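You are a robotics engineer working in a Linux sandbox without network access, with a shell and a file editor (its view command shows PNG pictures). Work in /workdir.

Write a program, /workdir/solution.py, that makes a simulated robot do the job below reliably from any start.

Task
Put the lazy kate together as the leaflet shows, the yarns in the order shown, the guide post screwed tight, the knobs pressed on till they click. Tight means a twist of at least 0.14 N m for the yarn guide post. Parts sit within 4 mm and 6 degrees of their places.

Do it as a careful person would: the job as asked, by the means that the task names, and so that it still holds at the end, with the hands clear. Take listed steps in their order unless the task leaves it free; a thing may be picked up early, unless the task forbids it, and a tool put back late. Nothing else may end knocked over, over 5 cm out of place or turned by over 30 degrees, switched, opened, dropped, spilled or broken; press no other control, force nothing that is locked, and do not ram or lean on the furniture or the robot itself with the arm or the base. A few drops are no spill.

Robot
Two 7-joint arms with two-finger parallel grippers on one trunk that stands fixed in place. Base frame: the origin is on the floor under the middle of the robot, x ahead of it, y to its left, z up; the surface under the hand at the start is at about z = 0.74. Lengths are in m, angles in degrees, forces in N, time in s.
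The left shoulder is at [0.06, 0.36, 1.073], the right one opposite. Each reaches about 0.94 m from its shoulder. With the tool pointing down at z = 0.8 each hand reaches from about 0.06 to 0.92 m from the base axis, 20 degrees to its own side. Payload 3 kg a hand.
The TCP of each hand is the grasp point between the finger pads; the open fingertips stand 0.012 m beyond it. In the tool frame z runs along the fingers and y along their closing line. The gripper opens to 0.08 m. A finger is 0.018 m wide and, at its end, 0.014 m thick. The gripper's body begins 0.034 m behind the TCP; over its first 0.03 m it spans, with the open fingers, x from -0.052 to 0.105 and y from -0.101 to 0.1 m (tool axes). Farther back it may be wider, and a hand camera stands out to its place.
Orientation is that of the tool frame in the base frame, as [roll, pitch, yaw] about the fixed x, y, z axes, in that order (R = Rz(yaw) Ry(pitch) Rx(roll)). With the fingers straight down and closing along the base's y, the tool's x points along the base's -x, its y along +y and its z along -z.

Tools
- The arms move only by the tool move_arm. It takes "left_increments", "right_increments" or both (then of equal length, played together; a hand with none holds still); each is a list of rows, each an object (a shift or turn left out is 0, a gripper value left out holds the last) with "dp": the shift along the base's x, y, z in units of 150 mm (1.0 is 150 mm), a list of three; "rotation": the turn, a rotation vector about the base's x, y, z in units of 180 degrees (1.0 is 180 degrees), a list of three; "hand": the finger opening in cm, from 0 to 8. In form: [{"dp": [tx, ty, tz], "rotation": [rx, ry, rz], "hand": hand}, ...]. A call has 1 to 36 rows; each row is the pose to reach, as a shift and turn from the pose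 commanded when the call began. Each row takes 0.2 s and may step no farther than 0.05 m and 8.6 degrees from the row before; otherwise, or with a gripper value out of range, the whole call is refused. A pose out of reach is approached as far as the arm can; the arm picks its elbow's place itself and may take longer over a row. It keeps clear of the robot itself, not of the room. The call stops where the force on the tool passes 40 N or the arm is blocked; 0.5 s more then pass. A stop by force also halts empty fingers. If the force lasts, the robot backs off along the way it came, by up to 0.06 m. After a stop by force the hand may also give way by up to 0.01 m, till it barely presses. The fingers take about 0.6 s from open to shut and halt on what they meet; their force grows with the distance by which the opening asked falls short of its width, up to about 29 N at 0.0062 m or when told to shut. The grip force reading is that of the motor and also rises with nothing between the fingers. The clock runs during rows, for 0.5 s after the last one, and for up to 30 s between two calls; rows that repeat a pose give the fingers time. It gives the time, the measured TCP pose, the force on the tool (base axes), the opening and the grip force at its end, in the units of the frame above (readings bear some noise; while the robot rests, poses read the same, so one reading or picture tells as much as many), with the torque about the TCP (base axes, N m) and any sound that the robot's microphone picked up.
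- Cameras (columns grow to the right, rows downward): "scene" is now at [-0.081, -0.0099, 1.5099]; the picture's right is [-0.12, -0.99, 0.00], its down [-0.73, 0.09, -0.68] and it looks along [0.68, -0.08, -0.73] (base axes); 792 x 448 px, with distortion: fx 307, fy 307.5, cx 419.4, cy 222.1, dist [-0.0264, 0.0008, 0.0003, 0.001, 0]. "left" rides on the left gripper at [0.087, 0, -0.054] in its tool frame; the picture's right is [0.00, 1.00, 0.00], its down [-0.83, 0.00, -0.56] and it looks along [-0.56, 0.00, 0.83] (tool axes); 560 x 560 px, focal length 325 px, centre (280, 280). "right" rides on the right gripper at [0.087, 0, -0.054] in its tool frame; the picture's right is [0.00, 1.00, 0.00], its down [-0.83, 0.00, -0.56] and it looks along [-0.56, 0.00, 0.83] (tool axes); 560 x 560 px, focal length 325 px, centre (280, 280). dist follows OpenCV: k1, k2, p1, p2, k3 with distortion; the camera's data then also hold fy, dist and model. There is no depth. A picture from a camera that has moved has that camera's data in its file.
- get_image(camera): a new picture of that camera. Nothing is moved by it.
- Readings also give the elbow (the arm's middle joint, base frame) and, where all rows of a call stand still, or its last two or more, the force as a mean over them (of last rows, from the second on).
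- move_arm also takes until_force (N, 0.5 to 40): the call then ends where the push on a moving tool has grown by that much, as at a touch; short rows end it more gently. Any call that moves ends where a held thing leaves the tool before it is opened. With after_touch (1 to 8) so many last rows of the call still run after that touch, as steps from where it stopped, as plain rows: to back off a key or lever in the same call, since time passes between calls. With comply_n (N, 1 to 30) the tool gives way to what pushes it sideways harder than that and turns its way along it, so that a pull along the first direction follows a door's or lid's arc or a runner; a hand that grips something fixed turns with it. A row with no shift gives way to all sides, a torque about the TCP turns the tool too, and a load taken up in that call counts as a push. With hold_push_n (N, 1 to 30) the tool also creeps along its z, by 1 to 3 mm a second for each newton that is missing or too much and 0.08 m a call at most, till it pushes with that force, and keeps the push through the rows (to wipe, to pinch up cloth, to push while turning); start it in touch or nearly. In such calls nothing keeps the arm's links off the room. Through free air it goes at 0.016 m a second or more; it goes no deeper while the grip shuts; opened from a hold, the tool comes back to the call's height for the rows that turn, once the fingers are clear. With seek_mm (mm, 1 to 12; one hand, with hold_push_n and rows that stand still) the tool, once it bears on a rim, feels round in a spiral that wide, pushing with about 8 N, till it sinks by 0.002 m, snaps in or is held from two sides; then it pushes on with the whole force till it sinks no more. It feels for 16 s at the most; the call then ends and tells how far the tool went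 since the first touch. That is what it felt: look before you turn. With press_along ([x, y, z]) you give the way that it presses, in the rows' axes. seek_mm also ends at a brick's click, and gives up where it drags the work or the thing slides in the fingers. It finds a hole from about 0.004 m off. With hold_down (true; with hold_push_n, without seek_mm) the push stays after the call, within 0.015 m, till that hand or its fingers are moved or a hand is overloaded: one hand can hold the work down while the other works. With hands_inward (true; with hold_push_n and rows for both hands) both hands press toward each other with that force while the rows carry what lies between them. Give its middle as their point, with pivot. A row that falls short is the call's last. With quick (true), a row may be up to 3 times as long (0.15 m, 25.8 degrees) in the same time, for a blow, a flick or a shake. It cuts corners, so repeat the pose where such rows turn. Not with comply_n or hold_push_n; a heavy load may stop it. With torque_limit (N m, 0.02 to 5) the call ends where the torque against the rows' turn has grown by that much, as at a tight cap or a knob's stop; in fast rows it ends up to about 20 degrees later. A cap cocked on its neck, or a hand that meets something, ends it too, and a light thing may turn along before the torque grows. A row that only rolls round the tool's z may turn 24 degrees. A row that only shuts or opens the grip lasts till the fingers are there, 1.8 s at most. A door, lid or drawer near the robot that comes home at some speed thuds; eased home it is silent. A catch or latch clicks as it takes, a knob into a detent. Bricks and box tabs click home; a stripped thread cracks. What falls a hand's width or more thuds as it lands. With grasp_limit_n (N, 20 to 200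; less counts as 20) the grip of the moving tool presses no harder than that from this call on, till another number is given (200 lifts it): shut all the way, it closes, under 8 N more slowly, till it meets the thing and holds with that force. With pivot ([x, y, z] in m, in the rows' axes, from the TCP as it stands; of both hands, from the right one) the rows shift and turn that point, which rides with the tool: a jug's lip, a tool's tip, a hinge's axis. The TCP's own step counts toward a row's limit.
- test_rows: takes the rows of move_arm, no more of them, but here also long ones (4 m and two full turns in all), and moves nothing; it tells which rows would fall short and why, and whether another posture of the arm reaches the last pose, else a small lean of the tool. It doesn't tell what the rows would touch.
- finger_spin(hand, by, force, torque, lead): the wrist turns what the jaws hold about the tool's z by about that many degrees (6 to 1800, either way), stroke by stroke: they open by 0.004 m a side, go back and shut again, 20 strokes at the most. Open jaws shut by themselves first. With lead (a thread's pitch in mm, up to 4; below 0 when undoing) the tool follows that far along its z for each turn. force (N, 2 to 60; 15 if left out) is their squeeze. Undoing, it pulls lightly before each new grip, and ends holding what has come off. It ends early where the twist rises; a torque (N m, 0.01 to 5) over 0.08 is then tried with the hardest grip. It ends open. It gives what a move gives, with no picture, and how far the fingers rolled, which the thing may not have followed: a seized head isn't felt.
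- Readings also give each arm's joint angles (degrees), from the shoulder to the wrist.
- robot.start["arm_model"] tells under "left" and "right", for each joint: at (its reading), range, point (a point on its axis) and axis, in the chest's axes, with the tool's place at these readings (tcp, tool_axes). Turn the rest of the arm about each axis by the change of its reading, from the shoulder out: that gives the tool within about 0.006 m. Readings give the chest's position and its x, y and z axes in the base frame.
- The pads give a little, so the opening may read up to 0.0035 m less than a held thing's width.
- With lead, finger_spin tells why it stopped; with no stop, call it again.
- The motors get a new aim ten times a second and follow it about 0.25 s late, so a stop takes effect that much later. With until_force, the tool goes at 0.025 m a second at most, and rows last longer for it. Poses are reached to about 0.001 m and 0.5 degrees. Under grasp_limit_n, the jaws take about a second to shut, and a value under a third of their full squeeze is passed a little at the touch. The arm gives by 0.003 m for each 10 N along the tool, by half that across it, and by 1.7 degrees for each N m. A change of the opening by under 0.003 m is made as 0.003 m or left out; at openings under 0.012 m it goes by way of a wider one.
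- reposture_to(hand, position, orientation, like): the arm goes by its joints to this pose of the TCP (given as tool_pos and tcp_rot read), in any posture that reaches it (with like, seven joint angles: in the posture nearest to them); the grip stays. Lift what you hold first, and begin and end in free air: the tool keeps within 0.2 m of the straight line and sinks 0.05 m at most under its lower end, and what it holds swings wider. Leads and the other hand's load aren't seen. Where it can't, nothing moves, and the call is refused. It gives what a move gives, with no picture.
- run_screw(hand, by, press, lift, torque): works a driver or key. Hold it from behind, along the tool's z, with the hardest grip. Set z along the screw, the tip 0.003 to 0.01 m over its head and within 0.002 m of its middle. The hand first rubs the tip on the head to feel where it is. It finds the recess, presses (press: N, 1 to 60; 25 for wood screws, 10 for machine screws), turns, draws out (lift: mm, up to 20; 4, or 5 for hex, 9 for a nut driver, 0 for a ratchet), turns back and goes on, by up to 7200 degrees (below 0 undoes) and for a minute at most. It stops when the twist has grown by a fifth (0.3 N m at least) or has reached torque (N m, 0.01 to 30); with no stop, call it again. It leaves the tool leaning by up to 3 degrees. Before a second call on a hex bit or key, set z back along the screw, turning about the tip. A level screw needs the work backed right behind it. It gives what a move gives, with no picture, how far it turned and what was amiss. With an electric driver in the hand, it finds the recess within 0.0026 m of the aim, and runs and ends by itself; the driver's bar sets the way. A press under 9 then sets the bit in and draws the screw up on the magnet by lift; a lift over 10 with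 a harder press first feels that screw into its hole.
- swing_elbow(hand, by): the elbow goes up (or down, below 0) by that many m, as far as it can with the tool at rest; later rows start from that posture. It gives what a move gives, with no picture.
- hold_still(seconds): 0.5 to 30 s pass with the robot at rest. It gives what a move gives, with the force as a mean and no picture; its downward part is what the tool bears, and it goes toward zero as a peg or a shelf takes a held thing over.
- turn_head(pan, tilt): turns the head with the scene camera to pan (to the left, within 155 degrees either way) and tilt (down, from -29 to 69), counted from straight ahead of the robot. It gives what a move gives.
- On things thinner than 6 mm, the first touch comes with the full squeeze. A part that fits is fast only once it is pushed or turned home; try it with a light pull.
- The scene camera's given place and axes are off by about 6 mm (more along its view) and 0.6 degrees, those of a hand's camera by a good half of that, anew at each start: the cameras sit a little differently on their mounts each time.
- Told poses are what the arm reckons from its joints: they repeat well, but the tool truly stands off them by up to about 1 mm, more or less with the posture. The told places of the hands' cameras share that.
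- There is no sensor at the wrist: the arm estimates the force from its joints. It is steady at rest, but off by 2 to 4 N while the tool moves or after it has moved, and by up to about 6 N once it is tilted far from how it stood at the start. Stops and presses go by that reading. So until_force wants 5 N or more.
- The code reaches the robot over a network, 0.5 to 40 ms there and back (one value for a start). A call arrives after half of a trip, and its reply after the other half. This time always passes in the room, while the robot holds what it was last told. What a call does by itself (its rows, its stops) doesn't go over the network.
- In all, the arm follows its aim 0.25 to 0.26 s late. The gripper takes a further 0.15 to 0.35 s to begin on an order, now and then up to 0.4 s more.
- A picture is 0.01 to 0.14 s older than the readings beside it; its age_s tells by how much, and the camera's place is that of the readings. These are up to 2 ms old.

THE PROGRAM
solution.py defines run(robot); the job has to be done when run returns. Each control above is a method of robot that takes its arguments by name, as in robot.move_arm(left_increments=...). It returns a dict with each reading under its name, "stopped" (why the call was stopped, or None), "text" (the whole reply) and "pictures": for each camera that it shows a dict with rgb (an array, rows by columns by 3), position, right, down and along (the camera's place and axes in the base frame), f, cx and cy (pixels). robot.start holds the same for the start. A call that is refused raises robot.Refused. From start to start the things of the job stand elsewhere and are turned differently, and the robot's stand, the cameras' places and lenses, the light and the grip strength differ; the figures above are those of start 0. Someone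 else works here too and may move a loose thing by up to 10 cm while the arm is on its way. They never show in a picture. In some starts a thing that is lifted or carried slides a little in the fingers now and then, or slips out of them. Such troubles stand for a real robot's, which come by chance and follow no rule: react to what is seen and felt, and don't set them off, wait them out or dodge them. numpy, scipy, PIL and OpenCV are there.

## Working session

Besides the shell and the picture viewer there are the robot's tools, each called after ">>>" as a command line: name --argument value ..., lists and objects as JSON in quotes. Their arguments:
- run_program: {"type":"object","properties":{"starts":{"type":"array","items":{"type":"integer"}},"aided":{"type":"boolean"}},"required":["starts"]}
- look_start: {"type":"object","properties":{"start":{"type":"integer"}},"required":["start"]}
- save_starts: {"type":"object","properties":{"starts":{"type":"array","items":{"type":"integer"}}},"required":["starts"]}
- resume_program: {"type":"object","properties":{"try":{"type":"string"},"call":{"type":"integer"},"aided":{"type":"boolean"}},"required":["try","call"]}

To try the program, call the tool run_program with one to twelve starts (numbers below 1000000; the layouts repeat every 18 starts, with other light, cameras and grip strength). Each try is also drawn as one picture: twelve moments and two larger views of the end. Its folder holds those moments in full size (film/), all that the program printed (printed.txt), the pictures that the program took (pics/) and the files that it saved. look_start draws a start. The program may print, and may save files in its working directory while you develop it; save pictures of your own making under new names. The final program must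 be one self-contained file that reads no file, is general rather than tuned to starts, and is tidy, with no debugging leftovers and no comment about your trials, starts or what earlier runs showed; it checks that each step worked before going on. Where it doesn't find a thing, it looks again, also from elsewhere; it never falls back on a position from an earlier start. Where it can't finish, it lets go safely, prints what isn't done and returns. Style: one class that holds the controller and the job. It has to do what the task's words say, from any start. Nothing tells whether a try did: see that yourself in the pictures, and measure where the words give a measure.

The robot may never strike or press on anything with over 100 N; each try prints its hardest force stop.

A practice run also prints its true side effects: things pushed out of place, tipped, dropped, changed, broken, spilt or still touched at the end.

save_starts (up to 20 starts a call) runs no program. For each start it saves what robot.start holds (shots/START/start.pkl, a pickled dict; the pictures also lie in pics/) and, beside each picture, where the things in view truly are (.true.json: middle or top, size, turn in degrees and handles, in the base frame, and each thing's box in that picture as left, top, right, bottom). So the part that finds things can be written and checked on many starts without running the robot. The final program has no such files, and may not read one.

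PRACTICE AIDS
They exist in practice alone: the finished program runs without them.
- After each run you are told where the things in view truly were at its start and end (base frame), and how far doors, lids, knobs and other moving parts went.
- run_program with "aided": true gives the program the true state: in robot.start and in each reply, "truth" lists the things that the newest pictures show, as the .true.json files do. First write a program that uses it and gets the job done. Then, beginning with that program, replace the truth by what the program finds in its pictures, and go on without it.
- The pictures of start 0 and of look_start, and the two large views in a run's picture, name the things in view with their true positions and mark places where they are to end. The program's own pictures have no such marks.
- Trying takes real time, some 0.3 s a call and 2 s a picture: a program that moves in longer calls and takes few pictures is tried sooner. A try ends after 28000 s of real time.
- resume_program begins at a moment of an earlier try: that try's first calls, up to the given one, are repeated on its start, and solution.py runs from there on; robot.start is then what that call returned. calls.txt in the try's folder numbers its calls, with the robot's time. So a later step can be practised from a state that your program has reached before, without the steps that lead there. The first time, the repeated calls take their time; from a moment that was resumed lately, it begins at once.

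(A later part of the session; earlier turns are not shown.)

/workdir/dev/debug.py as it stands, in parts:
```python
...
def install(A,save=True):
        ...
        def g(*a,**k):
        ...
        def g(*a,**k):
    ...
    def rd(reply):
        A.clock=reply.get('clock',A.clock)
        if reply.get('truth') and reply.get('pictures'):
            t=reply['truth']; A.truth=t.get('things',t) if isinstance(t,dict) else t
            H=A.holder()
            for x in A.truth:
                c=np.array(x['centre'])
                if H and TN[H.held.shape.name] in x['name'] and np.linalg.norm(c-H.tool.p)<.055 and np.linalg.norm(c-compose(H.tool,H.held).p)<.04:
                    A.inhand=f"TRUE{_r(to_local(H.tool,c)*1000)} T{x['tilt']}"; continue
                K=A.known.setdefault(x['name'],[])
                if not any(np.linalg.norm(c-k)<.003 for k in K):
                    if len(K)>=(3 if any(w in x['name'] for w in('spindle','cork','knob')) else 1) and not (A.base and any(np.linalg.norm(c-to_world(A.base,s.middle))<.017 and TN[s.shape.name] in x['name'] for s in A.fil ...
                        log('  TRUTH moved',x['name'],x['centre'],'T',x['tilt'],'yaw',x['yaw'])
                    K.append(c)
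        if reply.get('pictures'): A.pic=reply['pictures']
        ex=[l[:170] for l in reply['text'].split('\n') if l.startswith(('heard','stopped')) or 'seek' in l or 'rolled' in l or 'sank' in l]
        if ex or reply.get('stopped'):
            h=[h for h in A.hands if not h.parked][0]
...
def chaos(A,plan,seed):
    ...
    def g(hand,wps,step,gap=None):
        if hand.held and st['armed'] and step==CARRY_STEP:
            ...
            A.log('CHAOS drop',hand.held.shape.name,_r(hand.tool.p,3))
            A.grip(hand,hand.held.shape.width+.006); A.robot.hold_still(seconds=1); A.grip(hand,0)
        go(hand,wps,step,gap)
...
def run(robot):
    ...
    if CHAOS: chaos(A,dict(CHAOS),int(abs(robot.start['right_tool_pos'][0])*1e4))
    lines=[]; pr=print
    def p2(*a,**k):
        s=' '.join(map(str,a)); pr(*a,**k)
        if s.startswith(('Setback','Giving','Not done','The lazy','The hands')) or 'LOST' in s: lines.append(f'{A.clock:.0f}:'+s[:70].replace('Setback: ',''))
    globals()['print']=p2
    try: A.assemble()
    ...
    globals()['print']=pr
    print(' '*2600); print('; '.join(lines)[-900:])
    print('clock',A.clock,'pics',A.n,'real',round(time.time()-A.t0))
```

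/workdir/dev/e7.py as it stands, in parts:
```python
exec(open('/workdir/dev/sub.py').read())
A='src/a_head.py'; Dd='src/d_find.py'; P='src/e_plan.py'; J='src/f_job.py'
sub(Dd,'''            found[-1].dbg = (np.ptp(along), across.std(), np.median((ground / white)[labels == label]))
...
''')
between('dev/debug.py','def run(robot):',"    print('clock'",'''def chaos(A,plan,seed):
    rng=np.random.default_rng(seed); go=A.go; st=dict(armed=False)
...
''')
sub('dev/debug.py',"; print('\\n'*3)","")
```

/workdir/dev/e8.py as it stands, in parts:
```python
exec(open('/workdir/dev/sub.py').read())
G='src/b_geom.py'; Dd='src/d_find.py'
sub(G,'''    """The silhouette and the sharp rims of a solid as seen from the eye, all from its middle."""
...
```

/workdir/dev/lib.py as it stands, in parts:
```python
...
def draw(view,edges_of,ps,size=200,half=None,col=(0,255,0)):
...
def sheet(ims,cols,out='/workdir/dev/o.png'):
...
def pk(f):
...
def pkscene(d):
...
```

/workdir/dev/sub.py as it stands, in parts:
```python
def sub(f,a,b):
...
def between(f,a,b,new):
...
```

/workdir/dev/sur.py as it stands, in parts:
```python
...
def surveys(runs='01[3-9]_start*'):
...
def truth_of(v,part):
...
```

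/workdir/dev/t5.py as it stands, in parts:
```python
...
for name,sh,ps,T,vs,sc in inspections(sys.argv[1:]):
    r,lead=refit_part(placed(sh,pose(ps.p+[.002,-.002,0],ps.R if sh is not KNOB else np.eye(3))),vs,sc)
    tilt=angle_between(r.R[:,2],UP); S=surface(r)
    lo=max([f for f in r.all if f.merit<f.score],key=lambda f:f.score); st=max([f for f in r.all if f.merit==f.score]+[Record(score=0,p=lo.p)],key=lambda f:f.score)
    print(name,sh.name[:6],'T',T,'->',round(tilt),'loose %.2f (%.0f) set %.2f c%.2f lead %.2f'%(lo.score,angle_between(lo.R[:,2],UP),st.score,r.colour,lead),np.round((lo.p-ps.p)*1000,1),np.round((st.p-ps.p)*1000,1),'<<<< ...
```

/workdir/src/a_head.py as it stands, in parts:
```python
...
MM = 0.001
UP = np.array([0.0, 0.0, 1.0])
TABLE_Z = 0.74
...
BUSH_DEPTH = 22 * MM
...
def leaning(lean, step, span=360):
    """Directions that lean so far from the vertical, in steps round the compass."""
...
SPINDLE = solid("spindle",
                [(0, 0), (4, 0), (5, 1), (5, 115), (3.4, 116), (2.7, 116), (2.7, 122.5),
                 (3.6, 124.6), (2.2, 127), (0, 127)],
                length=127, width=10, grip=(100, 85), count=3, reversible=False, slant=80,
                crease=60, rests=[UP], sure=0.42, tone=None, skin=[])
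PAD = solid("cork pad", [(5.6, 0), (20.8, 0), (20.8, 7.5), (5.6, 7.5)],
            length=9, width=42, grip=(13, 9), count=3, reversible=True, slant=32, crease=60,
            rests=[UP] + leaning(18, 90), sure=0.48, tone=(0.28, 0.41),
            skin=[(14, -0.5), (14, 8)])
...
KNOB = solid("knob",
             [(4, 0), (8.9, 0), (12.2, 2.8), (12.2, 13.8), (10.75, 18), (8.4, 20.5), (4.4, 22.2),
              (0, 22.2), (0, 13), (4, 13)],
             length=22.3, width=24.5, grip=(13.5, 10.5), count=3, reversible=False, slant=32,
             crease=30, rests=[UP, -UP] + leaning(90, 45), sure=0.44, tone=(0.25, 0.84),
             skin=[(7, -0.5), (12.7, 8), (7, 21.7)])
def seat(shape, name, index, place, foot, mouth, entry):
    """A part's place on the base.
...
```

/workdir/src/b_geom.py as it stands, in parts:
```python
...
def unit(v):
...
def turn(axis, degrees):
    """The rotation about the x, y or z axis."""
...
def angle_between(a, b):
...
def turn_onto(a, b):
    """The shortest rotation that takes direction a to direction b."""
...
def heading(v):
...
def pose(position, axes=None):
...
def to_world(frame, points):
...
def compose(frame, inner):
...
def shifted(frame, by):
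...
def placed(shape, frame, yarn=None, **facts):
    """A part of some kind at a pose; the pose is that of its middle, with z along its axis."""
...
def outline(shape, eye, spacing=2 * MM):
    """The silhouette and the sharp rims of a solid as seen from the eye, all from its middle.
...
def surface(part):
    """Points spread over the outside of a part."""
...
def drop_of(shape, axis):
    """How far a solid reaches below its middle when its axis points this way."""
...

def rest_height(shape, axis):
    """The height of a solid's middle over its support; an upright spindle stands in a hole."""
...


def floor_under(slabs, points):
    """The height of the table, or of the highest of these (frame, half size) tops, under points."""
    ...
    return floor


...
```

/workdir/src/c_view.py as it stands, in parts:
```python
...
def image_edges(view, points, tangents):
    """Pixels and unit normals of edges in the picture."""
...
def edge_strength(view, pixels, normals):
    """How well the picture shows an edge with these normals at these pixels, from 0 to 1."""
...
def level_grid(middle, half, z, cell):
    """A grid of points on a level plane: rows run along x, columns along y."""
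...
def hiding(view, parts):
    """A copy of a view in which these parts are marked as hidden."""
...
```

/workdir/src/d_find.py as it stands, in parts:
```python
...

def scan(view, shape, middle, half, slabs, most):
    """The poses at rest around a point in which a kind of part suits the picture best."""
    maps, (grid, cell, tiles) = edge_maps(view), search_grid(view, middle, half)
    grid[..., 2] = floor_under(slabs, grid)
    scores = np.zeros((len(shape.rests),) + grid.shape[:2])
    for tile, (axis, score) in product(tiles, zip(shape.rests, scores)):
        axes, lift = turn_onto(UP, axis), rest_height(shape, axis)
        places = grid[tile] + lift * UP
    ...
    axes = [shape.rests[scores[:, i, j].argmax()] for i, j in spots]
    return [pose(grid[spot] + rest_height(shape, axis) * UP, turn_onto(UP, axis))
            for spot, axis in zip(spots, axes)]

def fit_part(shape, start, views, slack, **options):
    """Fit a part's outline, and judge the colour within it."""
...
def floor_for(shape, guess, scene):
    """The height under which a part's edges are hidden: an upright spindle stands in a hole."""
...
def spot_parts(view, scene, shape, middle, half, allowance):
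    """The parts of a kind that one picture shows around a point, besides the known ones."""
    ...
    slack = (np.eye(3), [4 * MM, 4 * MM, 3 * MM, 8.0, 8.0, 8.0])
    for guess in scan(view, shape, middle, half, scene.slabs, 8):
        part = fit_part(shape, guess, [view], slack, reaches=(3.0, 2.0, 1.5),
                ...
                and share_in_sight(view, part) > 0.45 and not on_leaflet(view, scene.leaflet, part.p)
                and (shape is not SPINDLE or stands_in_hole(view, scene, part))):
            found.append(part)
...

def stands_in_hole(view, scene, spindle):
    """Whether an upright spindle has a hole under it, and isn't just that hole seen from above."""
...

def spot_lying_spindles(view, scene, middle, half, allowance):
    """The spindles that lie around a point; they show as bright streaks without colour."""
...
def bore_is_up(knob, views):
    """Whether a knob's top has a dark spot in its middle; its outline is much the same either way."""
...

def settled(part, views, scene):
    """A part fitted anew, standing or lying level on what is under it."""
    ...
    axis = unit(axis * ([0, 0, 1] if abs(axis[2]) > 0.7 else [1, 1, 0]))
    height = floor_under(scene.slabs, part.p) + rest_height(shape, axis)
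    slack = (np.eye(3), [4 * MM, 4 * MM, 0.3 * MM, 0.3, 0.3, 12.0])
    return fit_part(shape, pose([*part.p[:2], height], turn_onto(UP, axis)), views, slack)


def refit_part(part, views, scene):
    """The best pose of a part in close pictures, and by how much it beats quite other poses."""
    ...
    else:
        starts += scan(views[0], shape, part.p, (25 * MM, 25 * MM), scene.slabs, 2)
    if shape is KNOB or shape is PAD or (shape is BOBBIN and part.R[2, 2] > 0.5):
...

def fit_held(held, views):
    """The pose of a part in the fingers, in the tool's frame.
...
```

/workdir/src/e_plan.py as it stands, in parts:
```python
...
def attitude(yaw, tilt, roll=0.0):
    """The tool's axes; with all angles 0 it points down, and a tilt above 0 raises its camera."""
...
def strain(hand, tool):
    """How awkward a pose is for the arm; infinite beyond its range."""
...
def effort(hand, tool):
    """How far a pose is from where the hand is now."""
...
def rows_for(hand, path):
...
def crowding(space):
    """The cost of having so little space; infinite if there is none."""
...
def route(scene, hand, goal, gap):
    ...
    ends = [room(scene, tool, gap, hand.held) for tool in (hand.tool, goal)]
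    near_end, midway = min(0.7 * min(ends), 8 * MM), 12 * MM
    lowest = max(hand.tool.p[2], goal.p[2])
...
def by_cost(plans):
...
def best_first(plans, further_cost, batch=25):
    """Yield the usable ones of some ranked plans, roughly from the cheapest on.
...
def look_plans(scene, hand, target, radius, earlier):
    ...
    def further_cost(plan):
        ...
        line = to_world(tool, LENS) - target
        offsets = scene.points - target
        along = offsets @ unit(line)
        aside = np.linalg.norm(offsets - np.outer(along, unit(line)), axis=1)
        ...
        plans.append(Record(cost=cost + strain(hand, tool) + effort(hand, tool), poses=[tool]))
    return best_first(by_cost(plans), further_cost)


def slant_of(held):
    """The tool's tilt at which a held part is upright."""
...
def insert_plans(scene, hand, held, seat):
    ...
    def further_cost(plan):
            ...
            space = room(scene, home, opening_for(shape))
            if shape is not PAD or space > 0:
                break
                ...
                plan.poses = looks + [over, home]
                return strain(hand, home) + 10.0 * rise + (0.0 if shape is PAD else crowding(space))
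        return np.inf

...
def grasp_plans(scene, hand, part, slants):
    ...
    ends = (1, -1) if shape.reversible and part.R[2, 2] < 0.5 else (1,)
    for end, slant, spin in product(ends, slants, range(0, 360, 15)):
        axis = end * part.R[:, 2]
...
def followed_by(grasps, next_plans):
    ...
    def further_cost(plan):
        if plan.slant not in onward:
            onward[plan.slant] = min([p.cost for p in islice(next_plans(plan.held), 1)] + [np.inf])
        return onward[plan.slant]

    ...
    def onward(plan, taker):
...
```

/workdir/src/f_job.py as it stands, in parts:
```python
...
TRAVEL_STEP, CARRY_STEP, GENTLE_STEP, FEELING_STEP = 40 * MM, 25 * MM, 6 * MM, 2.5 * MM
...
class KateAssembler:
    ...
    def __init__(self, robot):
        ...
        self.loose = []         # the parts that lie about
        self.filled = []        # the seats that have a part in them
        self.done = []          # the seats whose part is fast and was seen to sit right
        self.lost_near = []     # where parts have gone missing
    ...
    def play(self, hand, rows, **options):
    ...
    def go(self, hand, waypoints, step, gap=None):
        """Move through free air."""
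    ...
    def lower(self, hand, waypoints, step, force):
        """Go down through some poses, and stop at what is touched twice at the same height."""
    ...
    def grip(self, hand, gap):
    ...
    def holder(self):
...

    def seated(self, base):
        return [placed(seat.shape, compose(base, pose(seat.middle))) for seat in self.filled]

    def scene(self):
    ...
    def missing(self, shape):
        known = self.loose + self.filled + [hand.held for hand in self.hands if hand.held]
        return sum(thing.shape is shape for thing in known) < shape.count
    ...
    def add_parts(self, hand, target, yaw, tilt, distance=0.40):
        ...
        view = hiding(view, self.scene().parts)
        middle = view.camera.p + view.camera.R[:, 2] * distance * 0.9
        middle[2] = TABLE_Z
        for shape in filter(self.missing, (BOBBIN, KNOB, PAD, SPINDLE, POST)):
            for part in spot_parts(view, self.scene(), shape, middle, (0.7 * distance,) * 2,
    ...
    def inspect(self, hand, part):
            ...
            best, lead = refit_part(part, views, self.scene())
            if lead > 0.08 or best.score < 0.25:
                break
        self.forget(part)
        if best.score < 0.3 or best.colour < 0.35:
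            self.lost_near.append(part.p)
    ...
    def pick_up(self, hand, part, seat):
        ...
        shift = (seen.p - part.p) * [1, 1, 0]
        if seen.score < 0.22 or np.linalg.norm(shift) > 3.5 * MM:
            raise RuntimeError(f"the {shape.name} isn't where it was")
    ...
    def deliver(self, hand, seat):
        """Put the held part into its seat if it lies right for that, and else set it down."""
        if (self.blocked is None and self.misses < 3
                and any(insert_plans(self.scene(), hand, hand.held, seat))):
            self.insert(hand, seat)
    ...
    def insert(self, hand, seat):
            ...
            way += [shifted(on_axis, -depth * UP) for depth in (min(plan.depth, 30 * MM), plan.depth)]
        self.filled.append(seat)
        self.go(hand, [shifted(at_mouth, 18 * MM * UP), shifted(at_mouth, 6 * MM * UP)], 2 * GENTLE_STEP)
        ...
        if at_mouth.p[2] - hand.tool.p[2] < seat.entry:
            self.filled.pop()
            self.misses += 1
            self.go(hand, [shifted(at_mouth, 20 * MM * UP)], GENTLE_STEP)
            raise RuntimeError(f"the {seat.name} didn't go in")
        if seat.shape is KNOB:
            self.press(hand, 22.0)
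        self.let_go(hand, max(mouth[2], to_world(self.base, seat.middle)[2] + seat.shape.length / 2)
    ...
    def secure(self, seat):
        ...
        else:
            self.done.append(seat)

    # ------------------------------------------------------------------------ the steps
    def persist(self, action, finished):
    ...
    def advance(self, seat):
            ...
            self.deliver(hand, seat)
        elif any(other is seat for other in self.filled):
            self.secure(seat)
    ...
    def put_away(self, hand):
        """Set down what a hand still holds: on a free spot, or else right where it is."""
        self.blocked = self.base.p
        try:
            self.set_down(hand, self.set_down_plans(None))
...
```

```bash
cd /workdir && cat > dev/e9.py <<'E'
exec(open('/workdir/dev/sub.py').read())
A='src/a_head.py'; G='src/b_geom.py'; Dd='src/d_find.py'; P='src/e_plan.py'; J='src/f_job.py'
between(G,'def rest_height(','def floor_under(','')
sub(Dd,'''def scan(view, shape, middle, half, slabs, most):''','''def in_hole(scene, points):
    offsets = np.asarray(points)[..., None, :2] - scene.holes[:, :2]
    return np.linalg.norm(offsets, axis=-1).min(axis=-1) < 6 * MM


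def scan(view, scene, shape, middle, half, most):''')
sub(Dd,'''    grid[..., 2] = floor_under(slabs, grid)
''','''    grid[..., 2] = floor_under(scene.slabs, grid) - BUSH_DEPTH * (shape is SPINDLE) * in_hole(scene, grid)
''')
sub(Dd,'turn_onto(UP, axis), rest_height(shape, axis)','turn_onto(UP, axis), drop_of(shape, axis)')
sub(Dd,'grid[spot] + rest_height(shape, axis) * UP','grid[spot] + drop_of(shape, axis) * UP')
sub(Dd,'part.p) + rest_height(shape, axis)','part.p) + drop_of(shape, axis)')
sub(Dd,'scan(view, shape, middle, half, scene.slabs, 8)','scan(view, scene, shape, middle, half, 8)')
sub(Dd,'scan(views[0], shape, part.p, (25 * MM, 25 * MM), scene.slabs, 2)','scan(views[0], scene, shape, part.p, (25 * MM, 25 * MM), 2)')
between(Dd,'def stands_in_hole(','def spot_lying','''def may_stand(view, scene, spindle, middle):
    """Any two lines, or a hole seen from above, look like an upright spindle.

    So it has to show from the side, and to stand in a hole or where it is being looked for.
    """
    return (angle_between(spindle.R[:, 2], view.camera.p - spindle.p) > 15
            and (in_hole(scene, spindle.p) or np.linalg.norm((spindle.p - middle)[:2]) < 60 * MM))


''')
sub(Dd,'stands_in_hole(view, scene, part)','may_stand(view, scene, part, middle)')
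sub(J,'''        middle = view.camera.p + view.camera.R[:, 2] * distance * 0.9
        middle[2] = TABLE_Z
''','''        middle = np.r_[target[:2], TABLE_Z]
''')
# seats
sub(J,'''        self.filled = []        # the seats that have a part in them
''','''        self.entered = None     # the seat into which a part has been put but not yet been seen
''')
sub(J,'''    def seated(self, base):
        return [placed(seat.shape, compose(base, pose(seat.middle))) for seat in self.filled]
''','''    def filled(self):
        return self.done + ([self.entered] if self.entered and not self.holder() else [])

    def seated(self, base):
        return [placed(seat.shape, compose(base, pose(seat.middle))) for seat in self.filled()]
''')
sub(J,'self.loose + self.filled + [','self.loose + self.filled() + [')
between(J,'        self.filled.append(seat)','        if seat.shape is KNOB:\n            self.press','''        self.entered = seat
        self.go(hand, [shifted(at_mouth, 20 * MM * UP)], 2 * GENTLE_STEP)
        self.lower(hand, [shifted(at_mouth, 4 * MM * UP)] + way, FEELING_STEP, 7.0)
        if -3 * MM < at_mouth.p[2] - hand.tool.p[2] < seat.entry:
            self.play(hand, [{}] * 3, hold_push_n=8, seek_mm=3 + 2 * self.misses,
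                      press_along=[0, 0, -1])
        if at_mouth.p[2] - hand.tool.p[2] < seat.entry:
            self.misses += 1
            self.go(hand, [shifted(hand.tool, 30 * MM * UP)], GENTLE_STEP)
            raise RuntimeError(f"the {seat.name} didn't go in")
''')
sub(J,'''        """Put the held part into its seat if it lies right for that, and else set it down."""
''','''        """Put the held part into its seat if it lies right for that, and else set it down."""
        self.entered = None
''')
sub(J,'''            self.filled.pop()
            self.lost_near''','''            self.entered = None
            self.lost_near''')
sub(J,'''            self.done.append(seat)
''','''            self.done.append(seat)
            self.entered = None
''')
sub(J,'elif any(other is seat for other in self.filled):','elif self.entered:')
sub(J,'''        self.blocked = self.base.p
''','''        self.blocked, self.entered = self.base.p, None
''')
sub('dev/debug.py','for s in A.filled)','for s in A.filled())')
sub(J,'if best.score < 0.3 or best.colour < 0.35:','if best.score < (0.2 if shape is SPINDLE else 0.3) or best.colour < 0.35:')
sub(J,'if lead > 0.08 or best.score < 0.25:','if lead > 0.08 or best.score < 0.2:')
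# planning
sub(P,'near_end, midway = min(0.7 * min(ends), 8 * MM), 12 * MM','near_end, midway = min(0.7 * min(ends), 8 * MM), (24 if hand.held else 12) * MM')
sub(P,'''        offsets = scene.points - target
''','''        offsets = np.vstack([scene.points, scene.rims[scene.rims[:, 2] > target[2] + 8 * MM]]) - target
''')
sub(P,'''            if shape is not PAD or space > 0:''','''            if shape not in (PAD, SPINDLE) or space > 0:''')
sub(P,'''                return strain(hand, home) + 10.0 * rise + (0.0 if shape is PAD else crowding(space))
''','''                cost = 0.0 if shape is PAD else crowding(space) + 100.0 * (seat.travel - plan.depth)
                return cost + strain(hand, home) + 10.0 * rise
''')
between(P,'    for end, slant, spin in product(ends','    return best_first(by_cost(plans), further_cost)\n\n\ndef followed_by','''    lower = np.array([0, 15, 45, 65]) * MM if shape is SPINDLE and part.R[2, 2] < 0.5 else [0.0]
    for end, slant, spin in product(ends, slants, range(0, 360, 15)):
        axis = end * part.R[:, 2]
        frame = pose(part.p, turn_onto(UP, axis))
        axes = frame.R @ attitude(heading(axis) + spin, slant)
        tilt = angle_between(axes[:, 2], -UP)
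        along = shape.grip[1] + (shape.grip[0] - shape.grip[1]) * np.cos(np.radians(slant))
        for down in lower if tilt < 50 and abs(axes[2, 1]) < 0.3 else ():
            tool = pose(part.p + axis * (along - down - shape.length / 2), axes)
            cost = abs(slant) / 15 + (tilt / 35) ** 2 + 4.0 * abs(axes[2, 1]) + 30.0 * down
            plans.append(Record(cost=cost + strain(hand, tool) + effort(hand, tool), tool=tool,
                                frame=frame, grip=(slant, down)))
''')
sub(P,'''        if plan.slant not in onward:
            onward[plan.slant] = min(''','''        if plan.grip not in onward:
            onward[plan.grip] = min(''')
sub(P,'return onward[plan.slant]','return onward[plan.grip]')
sub(P,'if shape not in (PAD, SPINDLE) or space > 0:','if space > 0 or not (shape is PAD or shape is SPINDLE):')
E
python3 dev/e9.py; grep -n "rest_height\|\.slant\b" src/*.py | grep -v "shape.slant"
sed -i 's/,ps.R if sh is not KNOB else np.eye(3))),vs,sc)/,ps.R if sh is not KNOB else np.eye(3))),vs,sc); tip=r.R[:,2]/; s/Record(score=0,p=lo.p)\],key=lambda f:f.score)/Record(score=0,p=lo.p)],key=lambda f:f.score); name+=str(tip.round(0)) if sh is SPINDLE and T>45 else ""/' dev/t5.py
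python3 dev/t5.py spindle > dev/t5.out & 
cat > dev/t10.py <<'E'
exec(open('/workdir/dev/sur.py').read())
for name,f,dist in surveys('01[34]_start*'):
    if name[:3]=='t10' and 36<int(name[4:])<44 or int(name[4:]) in(18,19):
        v=pk(f); sc=pkscene(v.d); w=hiding(v,[p for p in sc.parts if p.shape is not SPINDLE or name[:3]=='t10']); mid=v.camera.p+v.camera.R[:,2]*dist; mid[2]=TABLE_Z
        print(name,[('%.2f'%p.score,'e%.0f'%(truth_of(v,p)[0]*1000)) for p in spot_parts(w,sc,SPINDLE,mid,(.7*dist,)*2,0.1)])
E
python3 dev/t10.py; wait; grep "T 9\|<<" dev/t5.out;  grep -v "T 9" dev/t5.out | awk '{print $8}' | sort | sed -n '1p;2p;5p;20p;40p' | tr '\n' ' '
```

```text
108:019 [('0.51', 'e3'), ('0.49', 'e3'), ('0.53', 'e3')]
109:019 [('0.43', 'e3'), ('0.44', 'e4'), ('0.58', 'e4')]
110:019 [('0.53', 'e3'), ('0.58', 'e3')]
111:019 [('0.54', 'e3'), ('0.50', 'e3'), ('0.51', 'e3')]
113:019 [('0.48', 'e2'), ('0.42', 'e3'), ('0.54', 'e2')]
114:019 [('0.40', 'e3'), ('0.51', 'e3'), ('0.51', 'e4')]
115:019 [('0.41', 'e5'), ('0.54', 'e4'), ('0.53', 'e6')]
117:019 [('0.54', 'e4'), ('0.60', 'e3'), ('0.41', 'e4')]
119:019 [('0.59', 'e4'), ('0.59', 'e4'), ('0.46', 'e26')]
121:019 [('0.56', 'e3'), ('0.40', 'e2')]
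123:019 [('0.58', 'e2'), ('0.42', 'e2'), ('0.43', 'e3')]
124:019 [('0.55', 'e1'), ('0.60', 'e3'), ('0.46', 'e3')]
t10:037 [('0.36', 'e2')]
t10:038 [('0.50', 'e1'), ('0.41', 'e43')]
t10:039 [('0.58', 'e3')]
t10:040 []
t10:041 []
t10:042 []
t10:043 []
114:51 spindl T 5 -> 5 loose 0.23 (5) set 0.00 c1.00 lead 0.05 [-1.3  1.7 24.1] [-1.3  1.7 24.1] <<<<
rt8:62[ 0.  1. -0.] spindl T 90 -> 90 loose 0.29 (90) set 0.28 c1.00 lead 0.05 [ 0.1  2.8 -1.9] [ 0.4  3.1 -1.3] <<<<
rt8:63[-0.  1. -0.] spindl T 90 -> 90 loose 0.31 (90) set 0.31 c1.00 lead 0.07 [ 0.7  3.1 -1.3] [ 0.7  3.2 -1.2] <<<<
rt8:64[-0.  1. -0.] spindl T 90 -> 90 loose 0.29 (90) set 0.29 c1.00 lead 0.07 [ 0.8  3.1 -1.1] [ 0.8  3.1 -1.1] <<<<
rt8:70[-0.  1.  0.] spindl T 90 -> 90 loose 0.32 (90) set 0.32 c1.00 lead 0.09 [ 0.7  2.6 -1.1] [ 0.7  2.6 -1.1] 
rt8:71[-0.  1.  0.] spindl T 90 -> 90 loose 0.26 (90) set 0.26 c1.00 lead 0.04 [ 0.7  2.7 -1.2] [ 0.7  2.8 -1.1] <<<<
rt8:72[-0. -1.  0.] spindl T 90 -> 90 loose 0.24 (90) set 0.25 c1.00 lead 0.02 [ 3.3  2.9 -0.4] [ 3.9  2.8 -0.8] <<<<
rt8:75[-0.  1. -0.] spindl T 90 -> 90 loose 0.29 (90) set 0.28 c1.00 lead 0.08 [ 0.7  3.1 -0.4] [ 0.5  3.2 -0.9] 
rt8:76[-0.  1. -0.] spindl T 90 -> 90 loose 0.27 (90) set 0.27 c1.00 lead 0.07 [ 0.5  3.2 -0.9] [ 0.5  3.2 -0.9] <<<<
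rt8:77[-0.  1. -0.] spindl T 90 -> 90 loose 0.26 (90) set 0.26 c1.00 lead 0.06 [ 0.6  3.2 -1.1] [ 0.6  3.2 -1.1] <<<<
0.23 0.32 0.37 0.47 0.54 
```

```bash
cd /workdir && cat > dev/e10.py <<'E'
exec(open('/workdir/dev/sub.py').read())
A='src/a_head.py'; G='src/b_geom.py'; Dd='src/d_find.py'; P='src/e_plan.py'; J='src/f_job.py'
sub(Dd,'min(axis=-1) < 6 * MM\n\n\ndef scan','min(axis=-1) < 12 * MM\n\n\ndef scan')
sub(A,'rests=[UP], sure=0.42','rests=[UP], sure=0.36')
sub(Dd,'''def settled(''','''def shoulder_lead(spindle, views):
    """How much more a spindle shows a step across it near its top than near its foot."""
    def step(view, end):
        grid = level_grid((0, 0), (3.5 * MM, 3.5 * MM), 0.0, MM).reshape(-1, 3)
        points = to_world(spindle, grid + UP * end * np.arange(47, 57)[:, None, None] * MM)
        across = np.cross(spindle.R[:, 2], unit(view.camera.p - spindle.p))
        return edge_strength(view, *image_edges(view, points, across)).mean(axis=1).max()

    return np.median([step(view, 1) - step(view, -1) for view in views])


def settled(''')
E
python3 dev/e10.py
cat > dev/k5.py <<'E'
exec(open('/workdir/dev/sur.py').read())
p=pose([.7226,.176,.752],turn_onto(UP,np.array([0,1.,0])))
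print([(n,round(shoulder_lead(p,[pk(f'runs/014_start8/v{n:03d}.pk')]),2)) for n in (61,62,63,64,69,70,71,72,74,75,76,77)])
p=pose([.5935,-.2165,.783],turn_onto(UP,-np.array([.84,.54,0])))
print([(n,round(shoulder_lead(p,[pk(f'runs/013_start113/v{n:03d}.pk')]),2)) for n in (43,44,45,46,47,48)])
vs=[pk(f'runs/013_start114/v{n:03d}.pk') for n in (50,51)]; sc=pkscene(vs[0].d); t=[t for t in vs[0].d['truth'] if 'spindle' in t['name'] and t['tilt']==5][0]
r,l=refit_part(placed(SPINDLE,pose(t['centre'])),vs,sc); print(t,r.p,r.score)
sheet([draw(v,lambda e:outline(SPINDLE,e),r,400) for v in vs],2)
E
python3 dev/k5.py
```

```text
[(61, np.float64(0.07)), (62, np.float64(0.21)), (63, np.float64(0.32)), (64, np.float64(0.04)), (69, np.float64(0.19)), (70, np.float64(0.14)), (71, np.float64(0.01)), (72, np.float64(0.12)), (74, np.float64(0.12)), (75, np.float64(0.14)), (76, np.float64(0.03)), (77, np.float64(0.16))]
[(43, np.float64(0.09)), (44, np.float64(0.13)), (45, np.float64(0.02)), (46, np.float64(0.04)), (47, np.float64(0.14)), (48, np.float64(0.08))]
{'name': 'steel spindle', 'centre': [0.682, 0.253, 0.815], 'size': [0.01, 0.01, 0.127], 'yaw': -79.0, 'tilt': 5, 'foot_top_z': [0.751, 0.878]} [0.67468985 0.25931349 0.81556203] 0.20856449845431269
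```

View /workdir/dev/o.png

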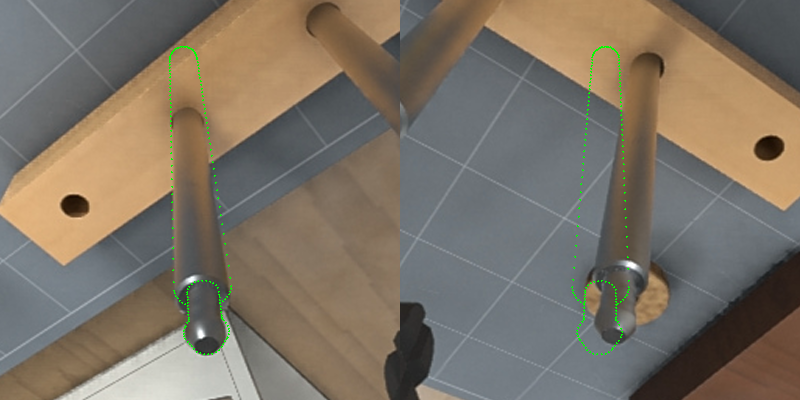

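```bash
cd /workdir && cat > dev/e11.py <<'E'
exec(open('/workdir/dev/sub.py').read())
A='src/a_head.py'; G='src/b_geom.py'; Dd='src/d_find.py'; P='src/e_plan.py'; J='src/f_job.py'
between(Dd,'def refit_part(','def fit_held(','''def guesses_for(part, view, scene):
    """Poses in which a part may truly lie that was seen from afar."""
    shape, axis, half = part.shape, part.R[:, 2], part.shape.length / 2
    if shape is SPINDLE and axis[2] < 0.9:
        guesses = [part] + spot_lying_spindles(view, scene, part.p, (0.1, 0.1), 0.0)
        guesses += [pose(part.p + abs(rise) * half * UP, turn_onto(UP, axis + rise * UP))
                    for rise in (-0.2, 0.2)]
    else:
        guesses = [part] + scan(view, scene, shape, part.p, (25 * MM, 25 * MM), 2)
    if shape is KNOB or (shape.reversible and axis[2] > 0.5):
        return guesses + [pose(part.p, turn_onto(UP, rest)) for rest in shape.rests
                          if shape is KNOB or rest[2] > 0.5]
    if shape is SPINDLE and axis[2] > 0.9 and in_hole(scene, part.p):
        foot = min(scene.holes, key=lambda hole: np.linalg.norm(hole - part.p)) - BUSH_DEPTH * UP
        return guesses + [pose(foot + half * lean, turn_onto(UP, lean))
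                          for lean in leaning(2.5, 90) + leaning(5, 45)]
    return guesses + [pose(g.p, g.R @ turn("x", 180)) for g in guesses if axis[2] < 0.9]


def refit_part(part, views, scene):
    """The best pose of a part in close pictures, and by how much it beats quite other poses."""
    shape = part.shape
    slack = (np.eye(3), [6 * MM, 6 * MM, 5 * MM, 12.0, 12.0, 12.0])
    fits = [fit_part(shape, guess, views, slack, reaches=(8.0, 5.0, 3.0, 2.0, 1.5, 1.5),
                     floor=floor_for(shape, guess, scene))
            for guess in guesses_for(part, views[0], scene)]
    if shape is KNOB:
        bore_up = bore_is_up(max(fits, key=lambda fit: fit.score), views)
        fits = [fit for fit in fits if (fit.R[2, 2] < -0.5) == bore_up] or fits
    for fit in fits:        # away from a rim, a part that doesn't rest level is less likely
        on_rim = np.linalg.norm(surface(fit)[:, None] - scene.rims, axis=2).min() < 6 * MM
        fit.merit = fit.score - (0.08 if on_rim else 0.18)
    if shape is not SPINDLE or part.R[2, 2] < 0.9:
        fits += [settled(fit, views, scene) for fit in fits]
    best = max(fits, key=lambda fit: fit.merit)
    alike = (np.abs if shape.reversible else np.array)([fit.R[:, 2] @ best.R[:, 2] for fit in fits])
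    lead = best.merit - max([0.0] + [fit.merit for fit, a in zip(fits, alike) if a < 0.8])
    if shape is SPINDLE and best.R[2, 2] < 0.9:
        lead = shoulder_lead(best, views)
    if lead < 0 or (shape.reversible and best.R[2, 2] < 0):
        best.R = best.R @ turn("x", 180)
    return best, abs(lead)


''')
sub(Dd,'''    return fit_part(shape, pose([*part.p[:2], height], turn_onto(UP, axis)), views, slack)
''','''    fit = fit_part(shape, pose([*part.p[:2], height], turn_onto(UP, axis)), views, slack)
    fit.merit = fit.score
    return fit
''')
sub(Dd,'    lead = best.merit - max([0.0] + [fit.merit for fit, a in zip(fits, alike) if a < 0.8])','    lead = best.merit - max([-1.0] + [fit.merit for fit, a in zip(fits, alike) if a < 0.8])')
sub(J,'''        if seen.score < 0.22 or np.linalg.norm(shift) > 3.5 * MM:''','''        if seen.score < 0.4 * part.score or np.linalg.norm(shift) > 3.5 * MM:''')
E
python3 dev/e11.py;  python3 dev/k5.py | tail -1; echo "CHAOS={'spindle':3}; UPTO=4" > dev/c1.py; python3 - <<'E'
exec(open('/workdir/dev/sub.py').read())
sub('dev/debug.py',"A.grip(hand,hand.held.shape.width+.006); A.robot.hold_still(seconds=1); A.grip(hand,0)","A.grip(hand,hand.held.shape.width+.008); A.robot.hold_still(seconds=1)\n            if hand.held.shape is SPINDLE and rng.random()<.8: A.play(hand,rows_for(hand,[shifted(hand.tool,UP*.025*k) for k in(1,2)]))\n            A.grip(hand,0)")
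sub('dev/debug.py',"or 'LOST' in s: lines.append(f'{A.clock:.0f}:'+s[:70].replace('Setback: ',''))","and s!=last[0]: lines.append(f'{A.clock:.0f}:'+s[:70].replace('Setback: ','')); last[0]=s")
sub('dev/debug.py',"lines=[]; pr=print","lines=[]; pr=print; last=['']")
sub('dev/debug.py',"print(' '*2600)","print('\\n'*2600)")
E
dev/build.sh dev/c1.py
```

```text
{'name': 'steel spindle', 'centre': [0.682, 0.253, 0.815], 'size': [0.01, 0.01, 0.127], 'yaw': -79.0, 'tilt': 5, 'foot_top_z': [0.751, 0.878]} [0.6825474  0.25345265 0.81389345] 0.409232062489608
1975 solution.py
```

>>> run_program --starts '[4,8,10,17]' --aided true

```text
start 4: the program ran to its end; ended at 540 s after 322 calls; force stops 0; side effects: none; picture: runs/015_start4/film.png
truly, at the start (base frame, m): steel spindle middle [0.685, 0.245, 0.814], turned -90.0 degrees; cork brake pad middle [0.512, 0.429, 0.752], turned 132.0 degrees; red yarn bobbin middle [0.586, -0.22, 0.788], turned -96.0 degrees; steel spindle middle [0.685, 0.3, 0.814], turned -90.0 degrees; cork brake pad middle [0.586, 0.376, 0.752], turned -85.0 degrees; white yarn bobbin middle [0.502, -0.177, 0.788], turned 28.0 degrees; steel spindle middle [0.685, 0.355, 0.814], turned -90.0 degrees; cork brake pad middle [0.504, 0.243, 0.752], turned -43.0 degrees; blue yarn bobbin middle [0.602, -0.298, 0.788], turned 1.0 degrees; end knob middle [0.725, 0.309, 0.759], turned -111.0 degrees; end knob middle [0.738, 0.4, 0.759], turned 48.0 degrees; end knob middle [0.583, 0.232, 0.759], turned 137.0 degrees; yarn guide post middle [0.472, -0.282, 0.761], turned 121.0 degrees; kate base middle [0.575, 0.03, 0.77], turned -90.0 degrees; grey work board middle [0.595, 0.03, 0.757], turned -90.0 degrees; lazy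 kate leaflet middle [0.892, 0.043, 0.873], turned -86.0 degrees
truly, at the end (base frame, m): steel spindle middle [0.736, 0.044, 0.753], turned 89.0 degrees; cork brake pad middle [0.512, 0.429, 0.752], turned 132.0 degrees; red yarn bobbin middle [0.586, -0.22, 0.788], turned -96.0 degrees; steel spindle middle [0.597, -0.065, 0.819], turned -164.0 degrees; cork brake pad middle [0.586, 0.376, 0.752], turned -85.0 degrees; white yarn bobbin middle [0.502, -0.177, 0.788], turned 28.0 degrees; steel spindle middle [0.618, 0.095, 0.783], turned -178.0 degrees; cork brake pad middle [0.504, 0.243, 0.752], turned -43.0 degrees; blue yarn bobbin middle [0.602, -0.298, 0.788], turned 1.0 degrees; end knob middle [0.725, 0.309, 0.759], turned -111.0 degrees; end knob middle [0.738, 0.4, 0.759], turned 48.0 degrees; end knob middle [0.595, 0.279, 0.759], turned 92.0 degrees; yarn guide post middle [0.527, 0.029, 0.816], turned 104.0 degrees






































































































































































































































































































































































































































































































































































































































































































































































































































































































































































































































































































































































































































































































































































































































































































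


































































































































































































































































































































































































































































































































































































































































































































































































339:the spindle has slipped out of the fingers; 392:the spindle isn't where it was seen; 438:the spindle has slipped out of the fingers; 481:the middle spindle can't be got at; 536:Giving up: too many setbacks; 540:Not done: middle spindle, left spindle
clock 540.2 pics 85 real 912

start 8: the program ran to its end; ended at 557 s after 311 calls; force stops 0; side effects: none; picture: runs/015_start8/film.png
truly, at the start (base frame, m): steel spindle middle [0.685, 0.195, 0.814], turned -90.0 degrees; cork brake pad middle [0.461, 0.017, 0.752], turned 0.0 degrees; red yarn bobbin middle [0.664, -0.25, 0.788], turned 121.0 degrees; steel spindle middle [0.685, 0.25, 0.814], turned -90.0 degrees; cork brake pad middle [0.511, 0.244, 0.752], turned -100.0 degrees; white yarn bobbin middle [0.479, -0.26, 0.788], turned 132.0 degrees; steel spindle middle [0.685, 0.305, 0.814], turned -90.0 degrees; cork brake pad middle [0.594, 0.37, 0.752], turned -133.0 degrees; blue yarn bobbin middle [0.698, -0.437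, 0.785], turned 40.0 degrees; end knob middle [0.728, 0.223, 0.759], turned 66.0 degrees; end knob middle [0.508, 0.182, 0.759], turned 119.0 degrees; end knob middle [0.513, 0.371, 0.759], turned 149.0 degrees; yarn guide post middle [0.539, -0.35, 0.761], turned 161.0 degrees; kate base middle [0.575, -0.02, 0.77], turned -90.0 degrees; grey work board middle [0.595, -0.02, 0.757], turned -90.0 degrees; lazy kate leaflet middle [0.884, -0.002, 0.873], turned -89.0 degrees
truly, at the end (base frame, m): steel spindle middle [0.598, -0.116, 0.819], turned -90.0 degrees; cork brake pad middle [0.461, 0.017, 0.752], turned 0.0 degrees; red yarn bobbin middle [0.664, -0.25, 0.788], turned 121.0 degrees; steel spindle middle [0.598, -0.021, 0.819], turned -92.0 degrees; cork brake pad middle [0.511, 0.244, 0.752], turned -100.0 degrees; white yarn bobbin middle [0.479, -0.26, 0.788], turned 132.0 degrees; steel spindle middle [0.598, 0.074, 0.819], turned -91.0 degrees; cork brake pad middle [0.594, 0.37, 0.752], turned -133.0 degrees; blue yarn bobbin middle [0.698, -0.438, 0.785], turned 40.0 degrees; end knob middle [0.728, 0.223, 0.759], turned 66.0 degrees; end knob middle [0.508, 0.182, 0.759], turned 119.0 degrees; end knob middle [0.513, 0.371, 0.759], turned 149.0 degrees; yarn guide post middle [0.528, -0.021, 0.816], turned -87.0 degrees




































































































































































































































































































































































































































































































































































































































































































































































































































































































































































































































































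


















































































































































































































































































































































































































































































































































































































































































































































































































































































































































































































































































































































































































































































































































































































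346:the spindle has slipped out of the fingers; 556:The lazy kate is assembled.
clock 556.5 pics 74 real 999

start 10: the program ran to its end; ended at 834 s after 569 calls; force stops 0; side effects: none; picture: runs/015_start10/film.png
truly, at the start (base frame, m): steel spindle middle [0.685, 0.095, 0.814], turned -90.0 degrees; cork brake pad middle [0.444, -0.127, 0.752], turned 79.0 degrees; red yarn bobbin middle [0.727, -0.438, 0.788], turned 165.0 degrees; steel spindle middle [0.685, 0.15, 0.814], turned -90.0 degrees; cork brake pad middle [0.636, 0.192, 0.752], turned 148.0 degrees; white yarn bobbin middle [0.539, -0.325, 0.788], turned -153.0 degrees; steel spindle middle [0.685, 0.205, 0.814], turned -90.0 degrees; cork brake pad middle [0.656, 0.277, 0.752], turned 157.0 degrees; blue yarn bobbin middle [0.577, -0.487, 0.788], turned -7.0 degrees; end knob middle [0.495, 0.077, 0.759], turned -115.0 degrees; end knob middle [0.492, 0.192, 0.759], turned -16.0 degrees; end knob middle [0.547, 0.25, 0.759], turned 59.0 degrees; yarn guide post middle [0.455, -0.452, 0.761], turned -49.0 degrees; kate base middle [0.575, -0.12, 0.77], turned -90.0 degrees; grey work board middle [0.595, -0.12, 0.757], turned -90.0 degrees; lazy kate leaflet middle [0.871, -0.157, 0.873], turned -88.0 degrees
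truly, at the end (base frame, m): steel spindle middle [0.596, -0.216, 0.819], turned -122.0 degrees; cork brake pad middle [0.444, -0.127, 0.752], turned 79.0 degrees; red yarn bobbin middle [0.727, -0.438, 0.788], turned 165.0 degrees; steel spindle middle [0.596, -0.12, 0.819], turned -92.0 degrees; cork brake pad middle [0.636, 0.192, 0.752], turned 148.0 degrees; white yarn bobbin middle [0.539, -0.325, 0.788], turned -153.0 degrees; steel spindle middle [0.687, -0.025, 0.769], turned -77.0 degrees; cork brake pad middle [0.656, 0.277, 0.752], turned 157.0 degrees; blue yarn bobbin middle [0.577, -0.487, 0.788], turned -7.0 degrees; end knob middle [0.495, 0.077, 0.759], turned -115.0 degrees; end knob middle [0.492, 0.192, 0.759], turned -16.0 degrees; end knob middle [0.547, 0.25, 0.759], turned 59.0 degrees; yarn guide post middle [0.526, -0.121, 0.816], turned 104.0 degrees































































































































































































































































































































































































































































































































































































































































































































































































































































































































































































































































































































































































































































































































































































































































































































































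




































































































































































































































































































































































































































































































































































304:the spindle has slipped out of the fingers; 477:the spindle isn't where it was seen; 545:no left spindle is found; 554:the spindle isn't where it was seen; 629:the left spindle can't be got at; 650:the spindle isn't where it was seen; 725:the left spindle can't be got at; 750:the spindle isn't where it was seen; 827:the left spindle can't be got at; 827:Giving up: too many setbacks; 834:Not done: left spindle
clock 833.8 pics 153 real 1232

start 17: the program ran to its end; ended at 576 s after 343 calls; force stops 0; side effects: none; picture: runs/015_start17/film.png
truly, at the start (base frame, m): steel spindle middle [0.685, 0.095, 0.814], turned -90.0 degrees; cork brake pad middle [0.458, -0.131, 0.752], turned -74.0 degrees; red yarn bobbin middle [0.641, -0.463, 0.788], turned -141.0 degrees; steel spindle middle [0.685, 0.15, 0.814], turned -90.0 degrees; cork brake pad middle [0.729, 0.214, 0.752], turned 2.0 degrees; white yarn bobbin middle [0.559, -0.448, 0.788], turned 87.0 degrees; steel spindle middle [0.685, 0.205, 0.814], turned -90.0 degrees; cork brake pad middle [0.467, 0.076, 0.752], turned -109.0 degrees; blue yarn bobbin middle [0.568, -0.335, 0.788], turned 27.0 degrees; end knob middle [0.589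, 0.094, 0.759], turned -2.0 degrees; end knob middle [0.734, 0.269, 0.759], turned -82.0 degrees; end knob middle [0.627, 0.266, 0.759], turned 112.0 degrees; yarn guide post middle [0.511, -0.517, 0.761], turned -20.0 degrees; kate base middle [0.575, -0.12, 0.77], turned -90.0 degrees; grey work board middle [0.595, -0.12, 0.757], turned -90.0 degrees; lazy kate leaflet middle [0.884, -0.155, 0.873], turned -91.0 degrees
truly, at the end (base frame, m): steel spindle middle [0.597, -0.216, 0.819], turned -92.0 degrees; cork brake pad middle [0.458, -0.131, 0.752], turned -74.0 degrees; red yarn bobbin middle [0.641, -0.463, 0.788], turned -141.0 degrees; steel spindle middle [0.723, -0.025, 0.753], turned -89.0 degrees; cork brake pad middle [0.729, 0.214, 0.752], turned 2.0 degrees; white yarn bobbin middle [0.559, -0.448, 0.788], turned 87.0 degrees; steel spindle middle [0.597, -0.121, 0.819], turned -90.0 degrees; cork brake pad middle [0.467, 0.076, 0.752], turned -109.0 degrees; blue yarn bobbin middle [0.568, -0.335, 0.788], turned 27.0 degrees; end knob middle [0.589, 0.094, 0.759], turned -2.0 degrees; end knob middle [0.734, 0.269, 0.759], turned -82.0 degrees; end knob middle [0.627, 0.266, 0.759], turned 112.0 degrees; yarn guide post middle [0.527, -0.121, 0.816], turned 91.0 degrees





















































































































































































































































































































































































































































































































































































































































































































































































































































































































































































































































































































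






























































































































































































































































































































































































































































































































































































































































































































































































































































































































































































































































































































































































































































































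322:the spindle has slipped out of the fingers; 468:the left spindle can't be got at; 569:Giving up: too many setbacks; 576:Not done: left spindle
clock 576.0 pics 88 real 983
```

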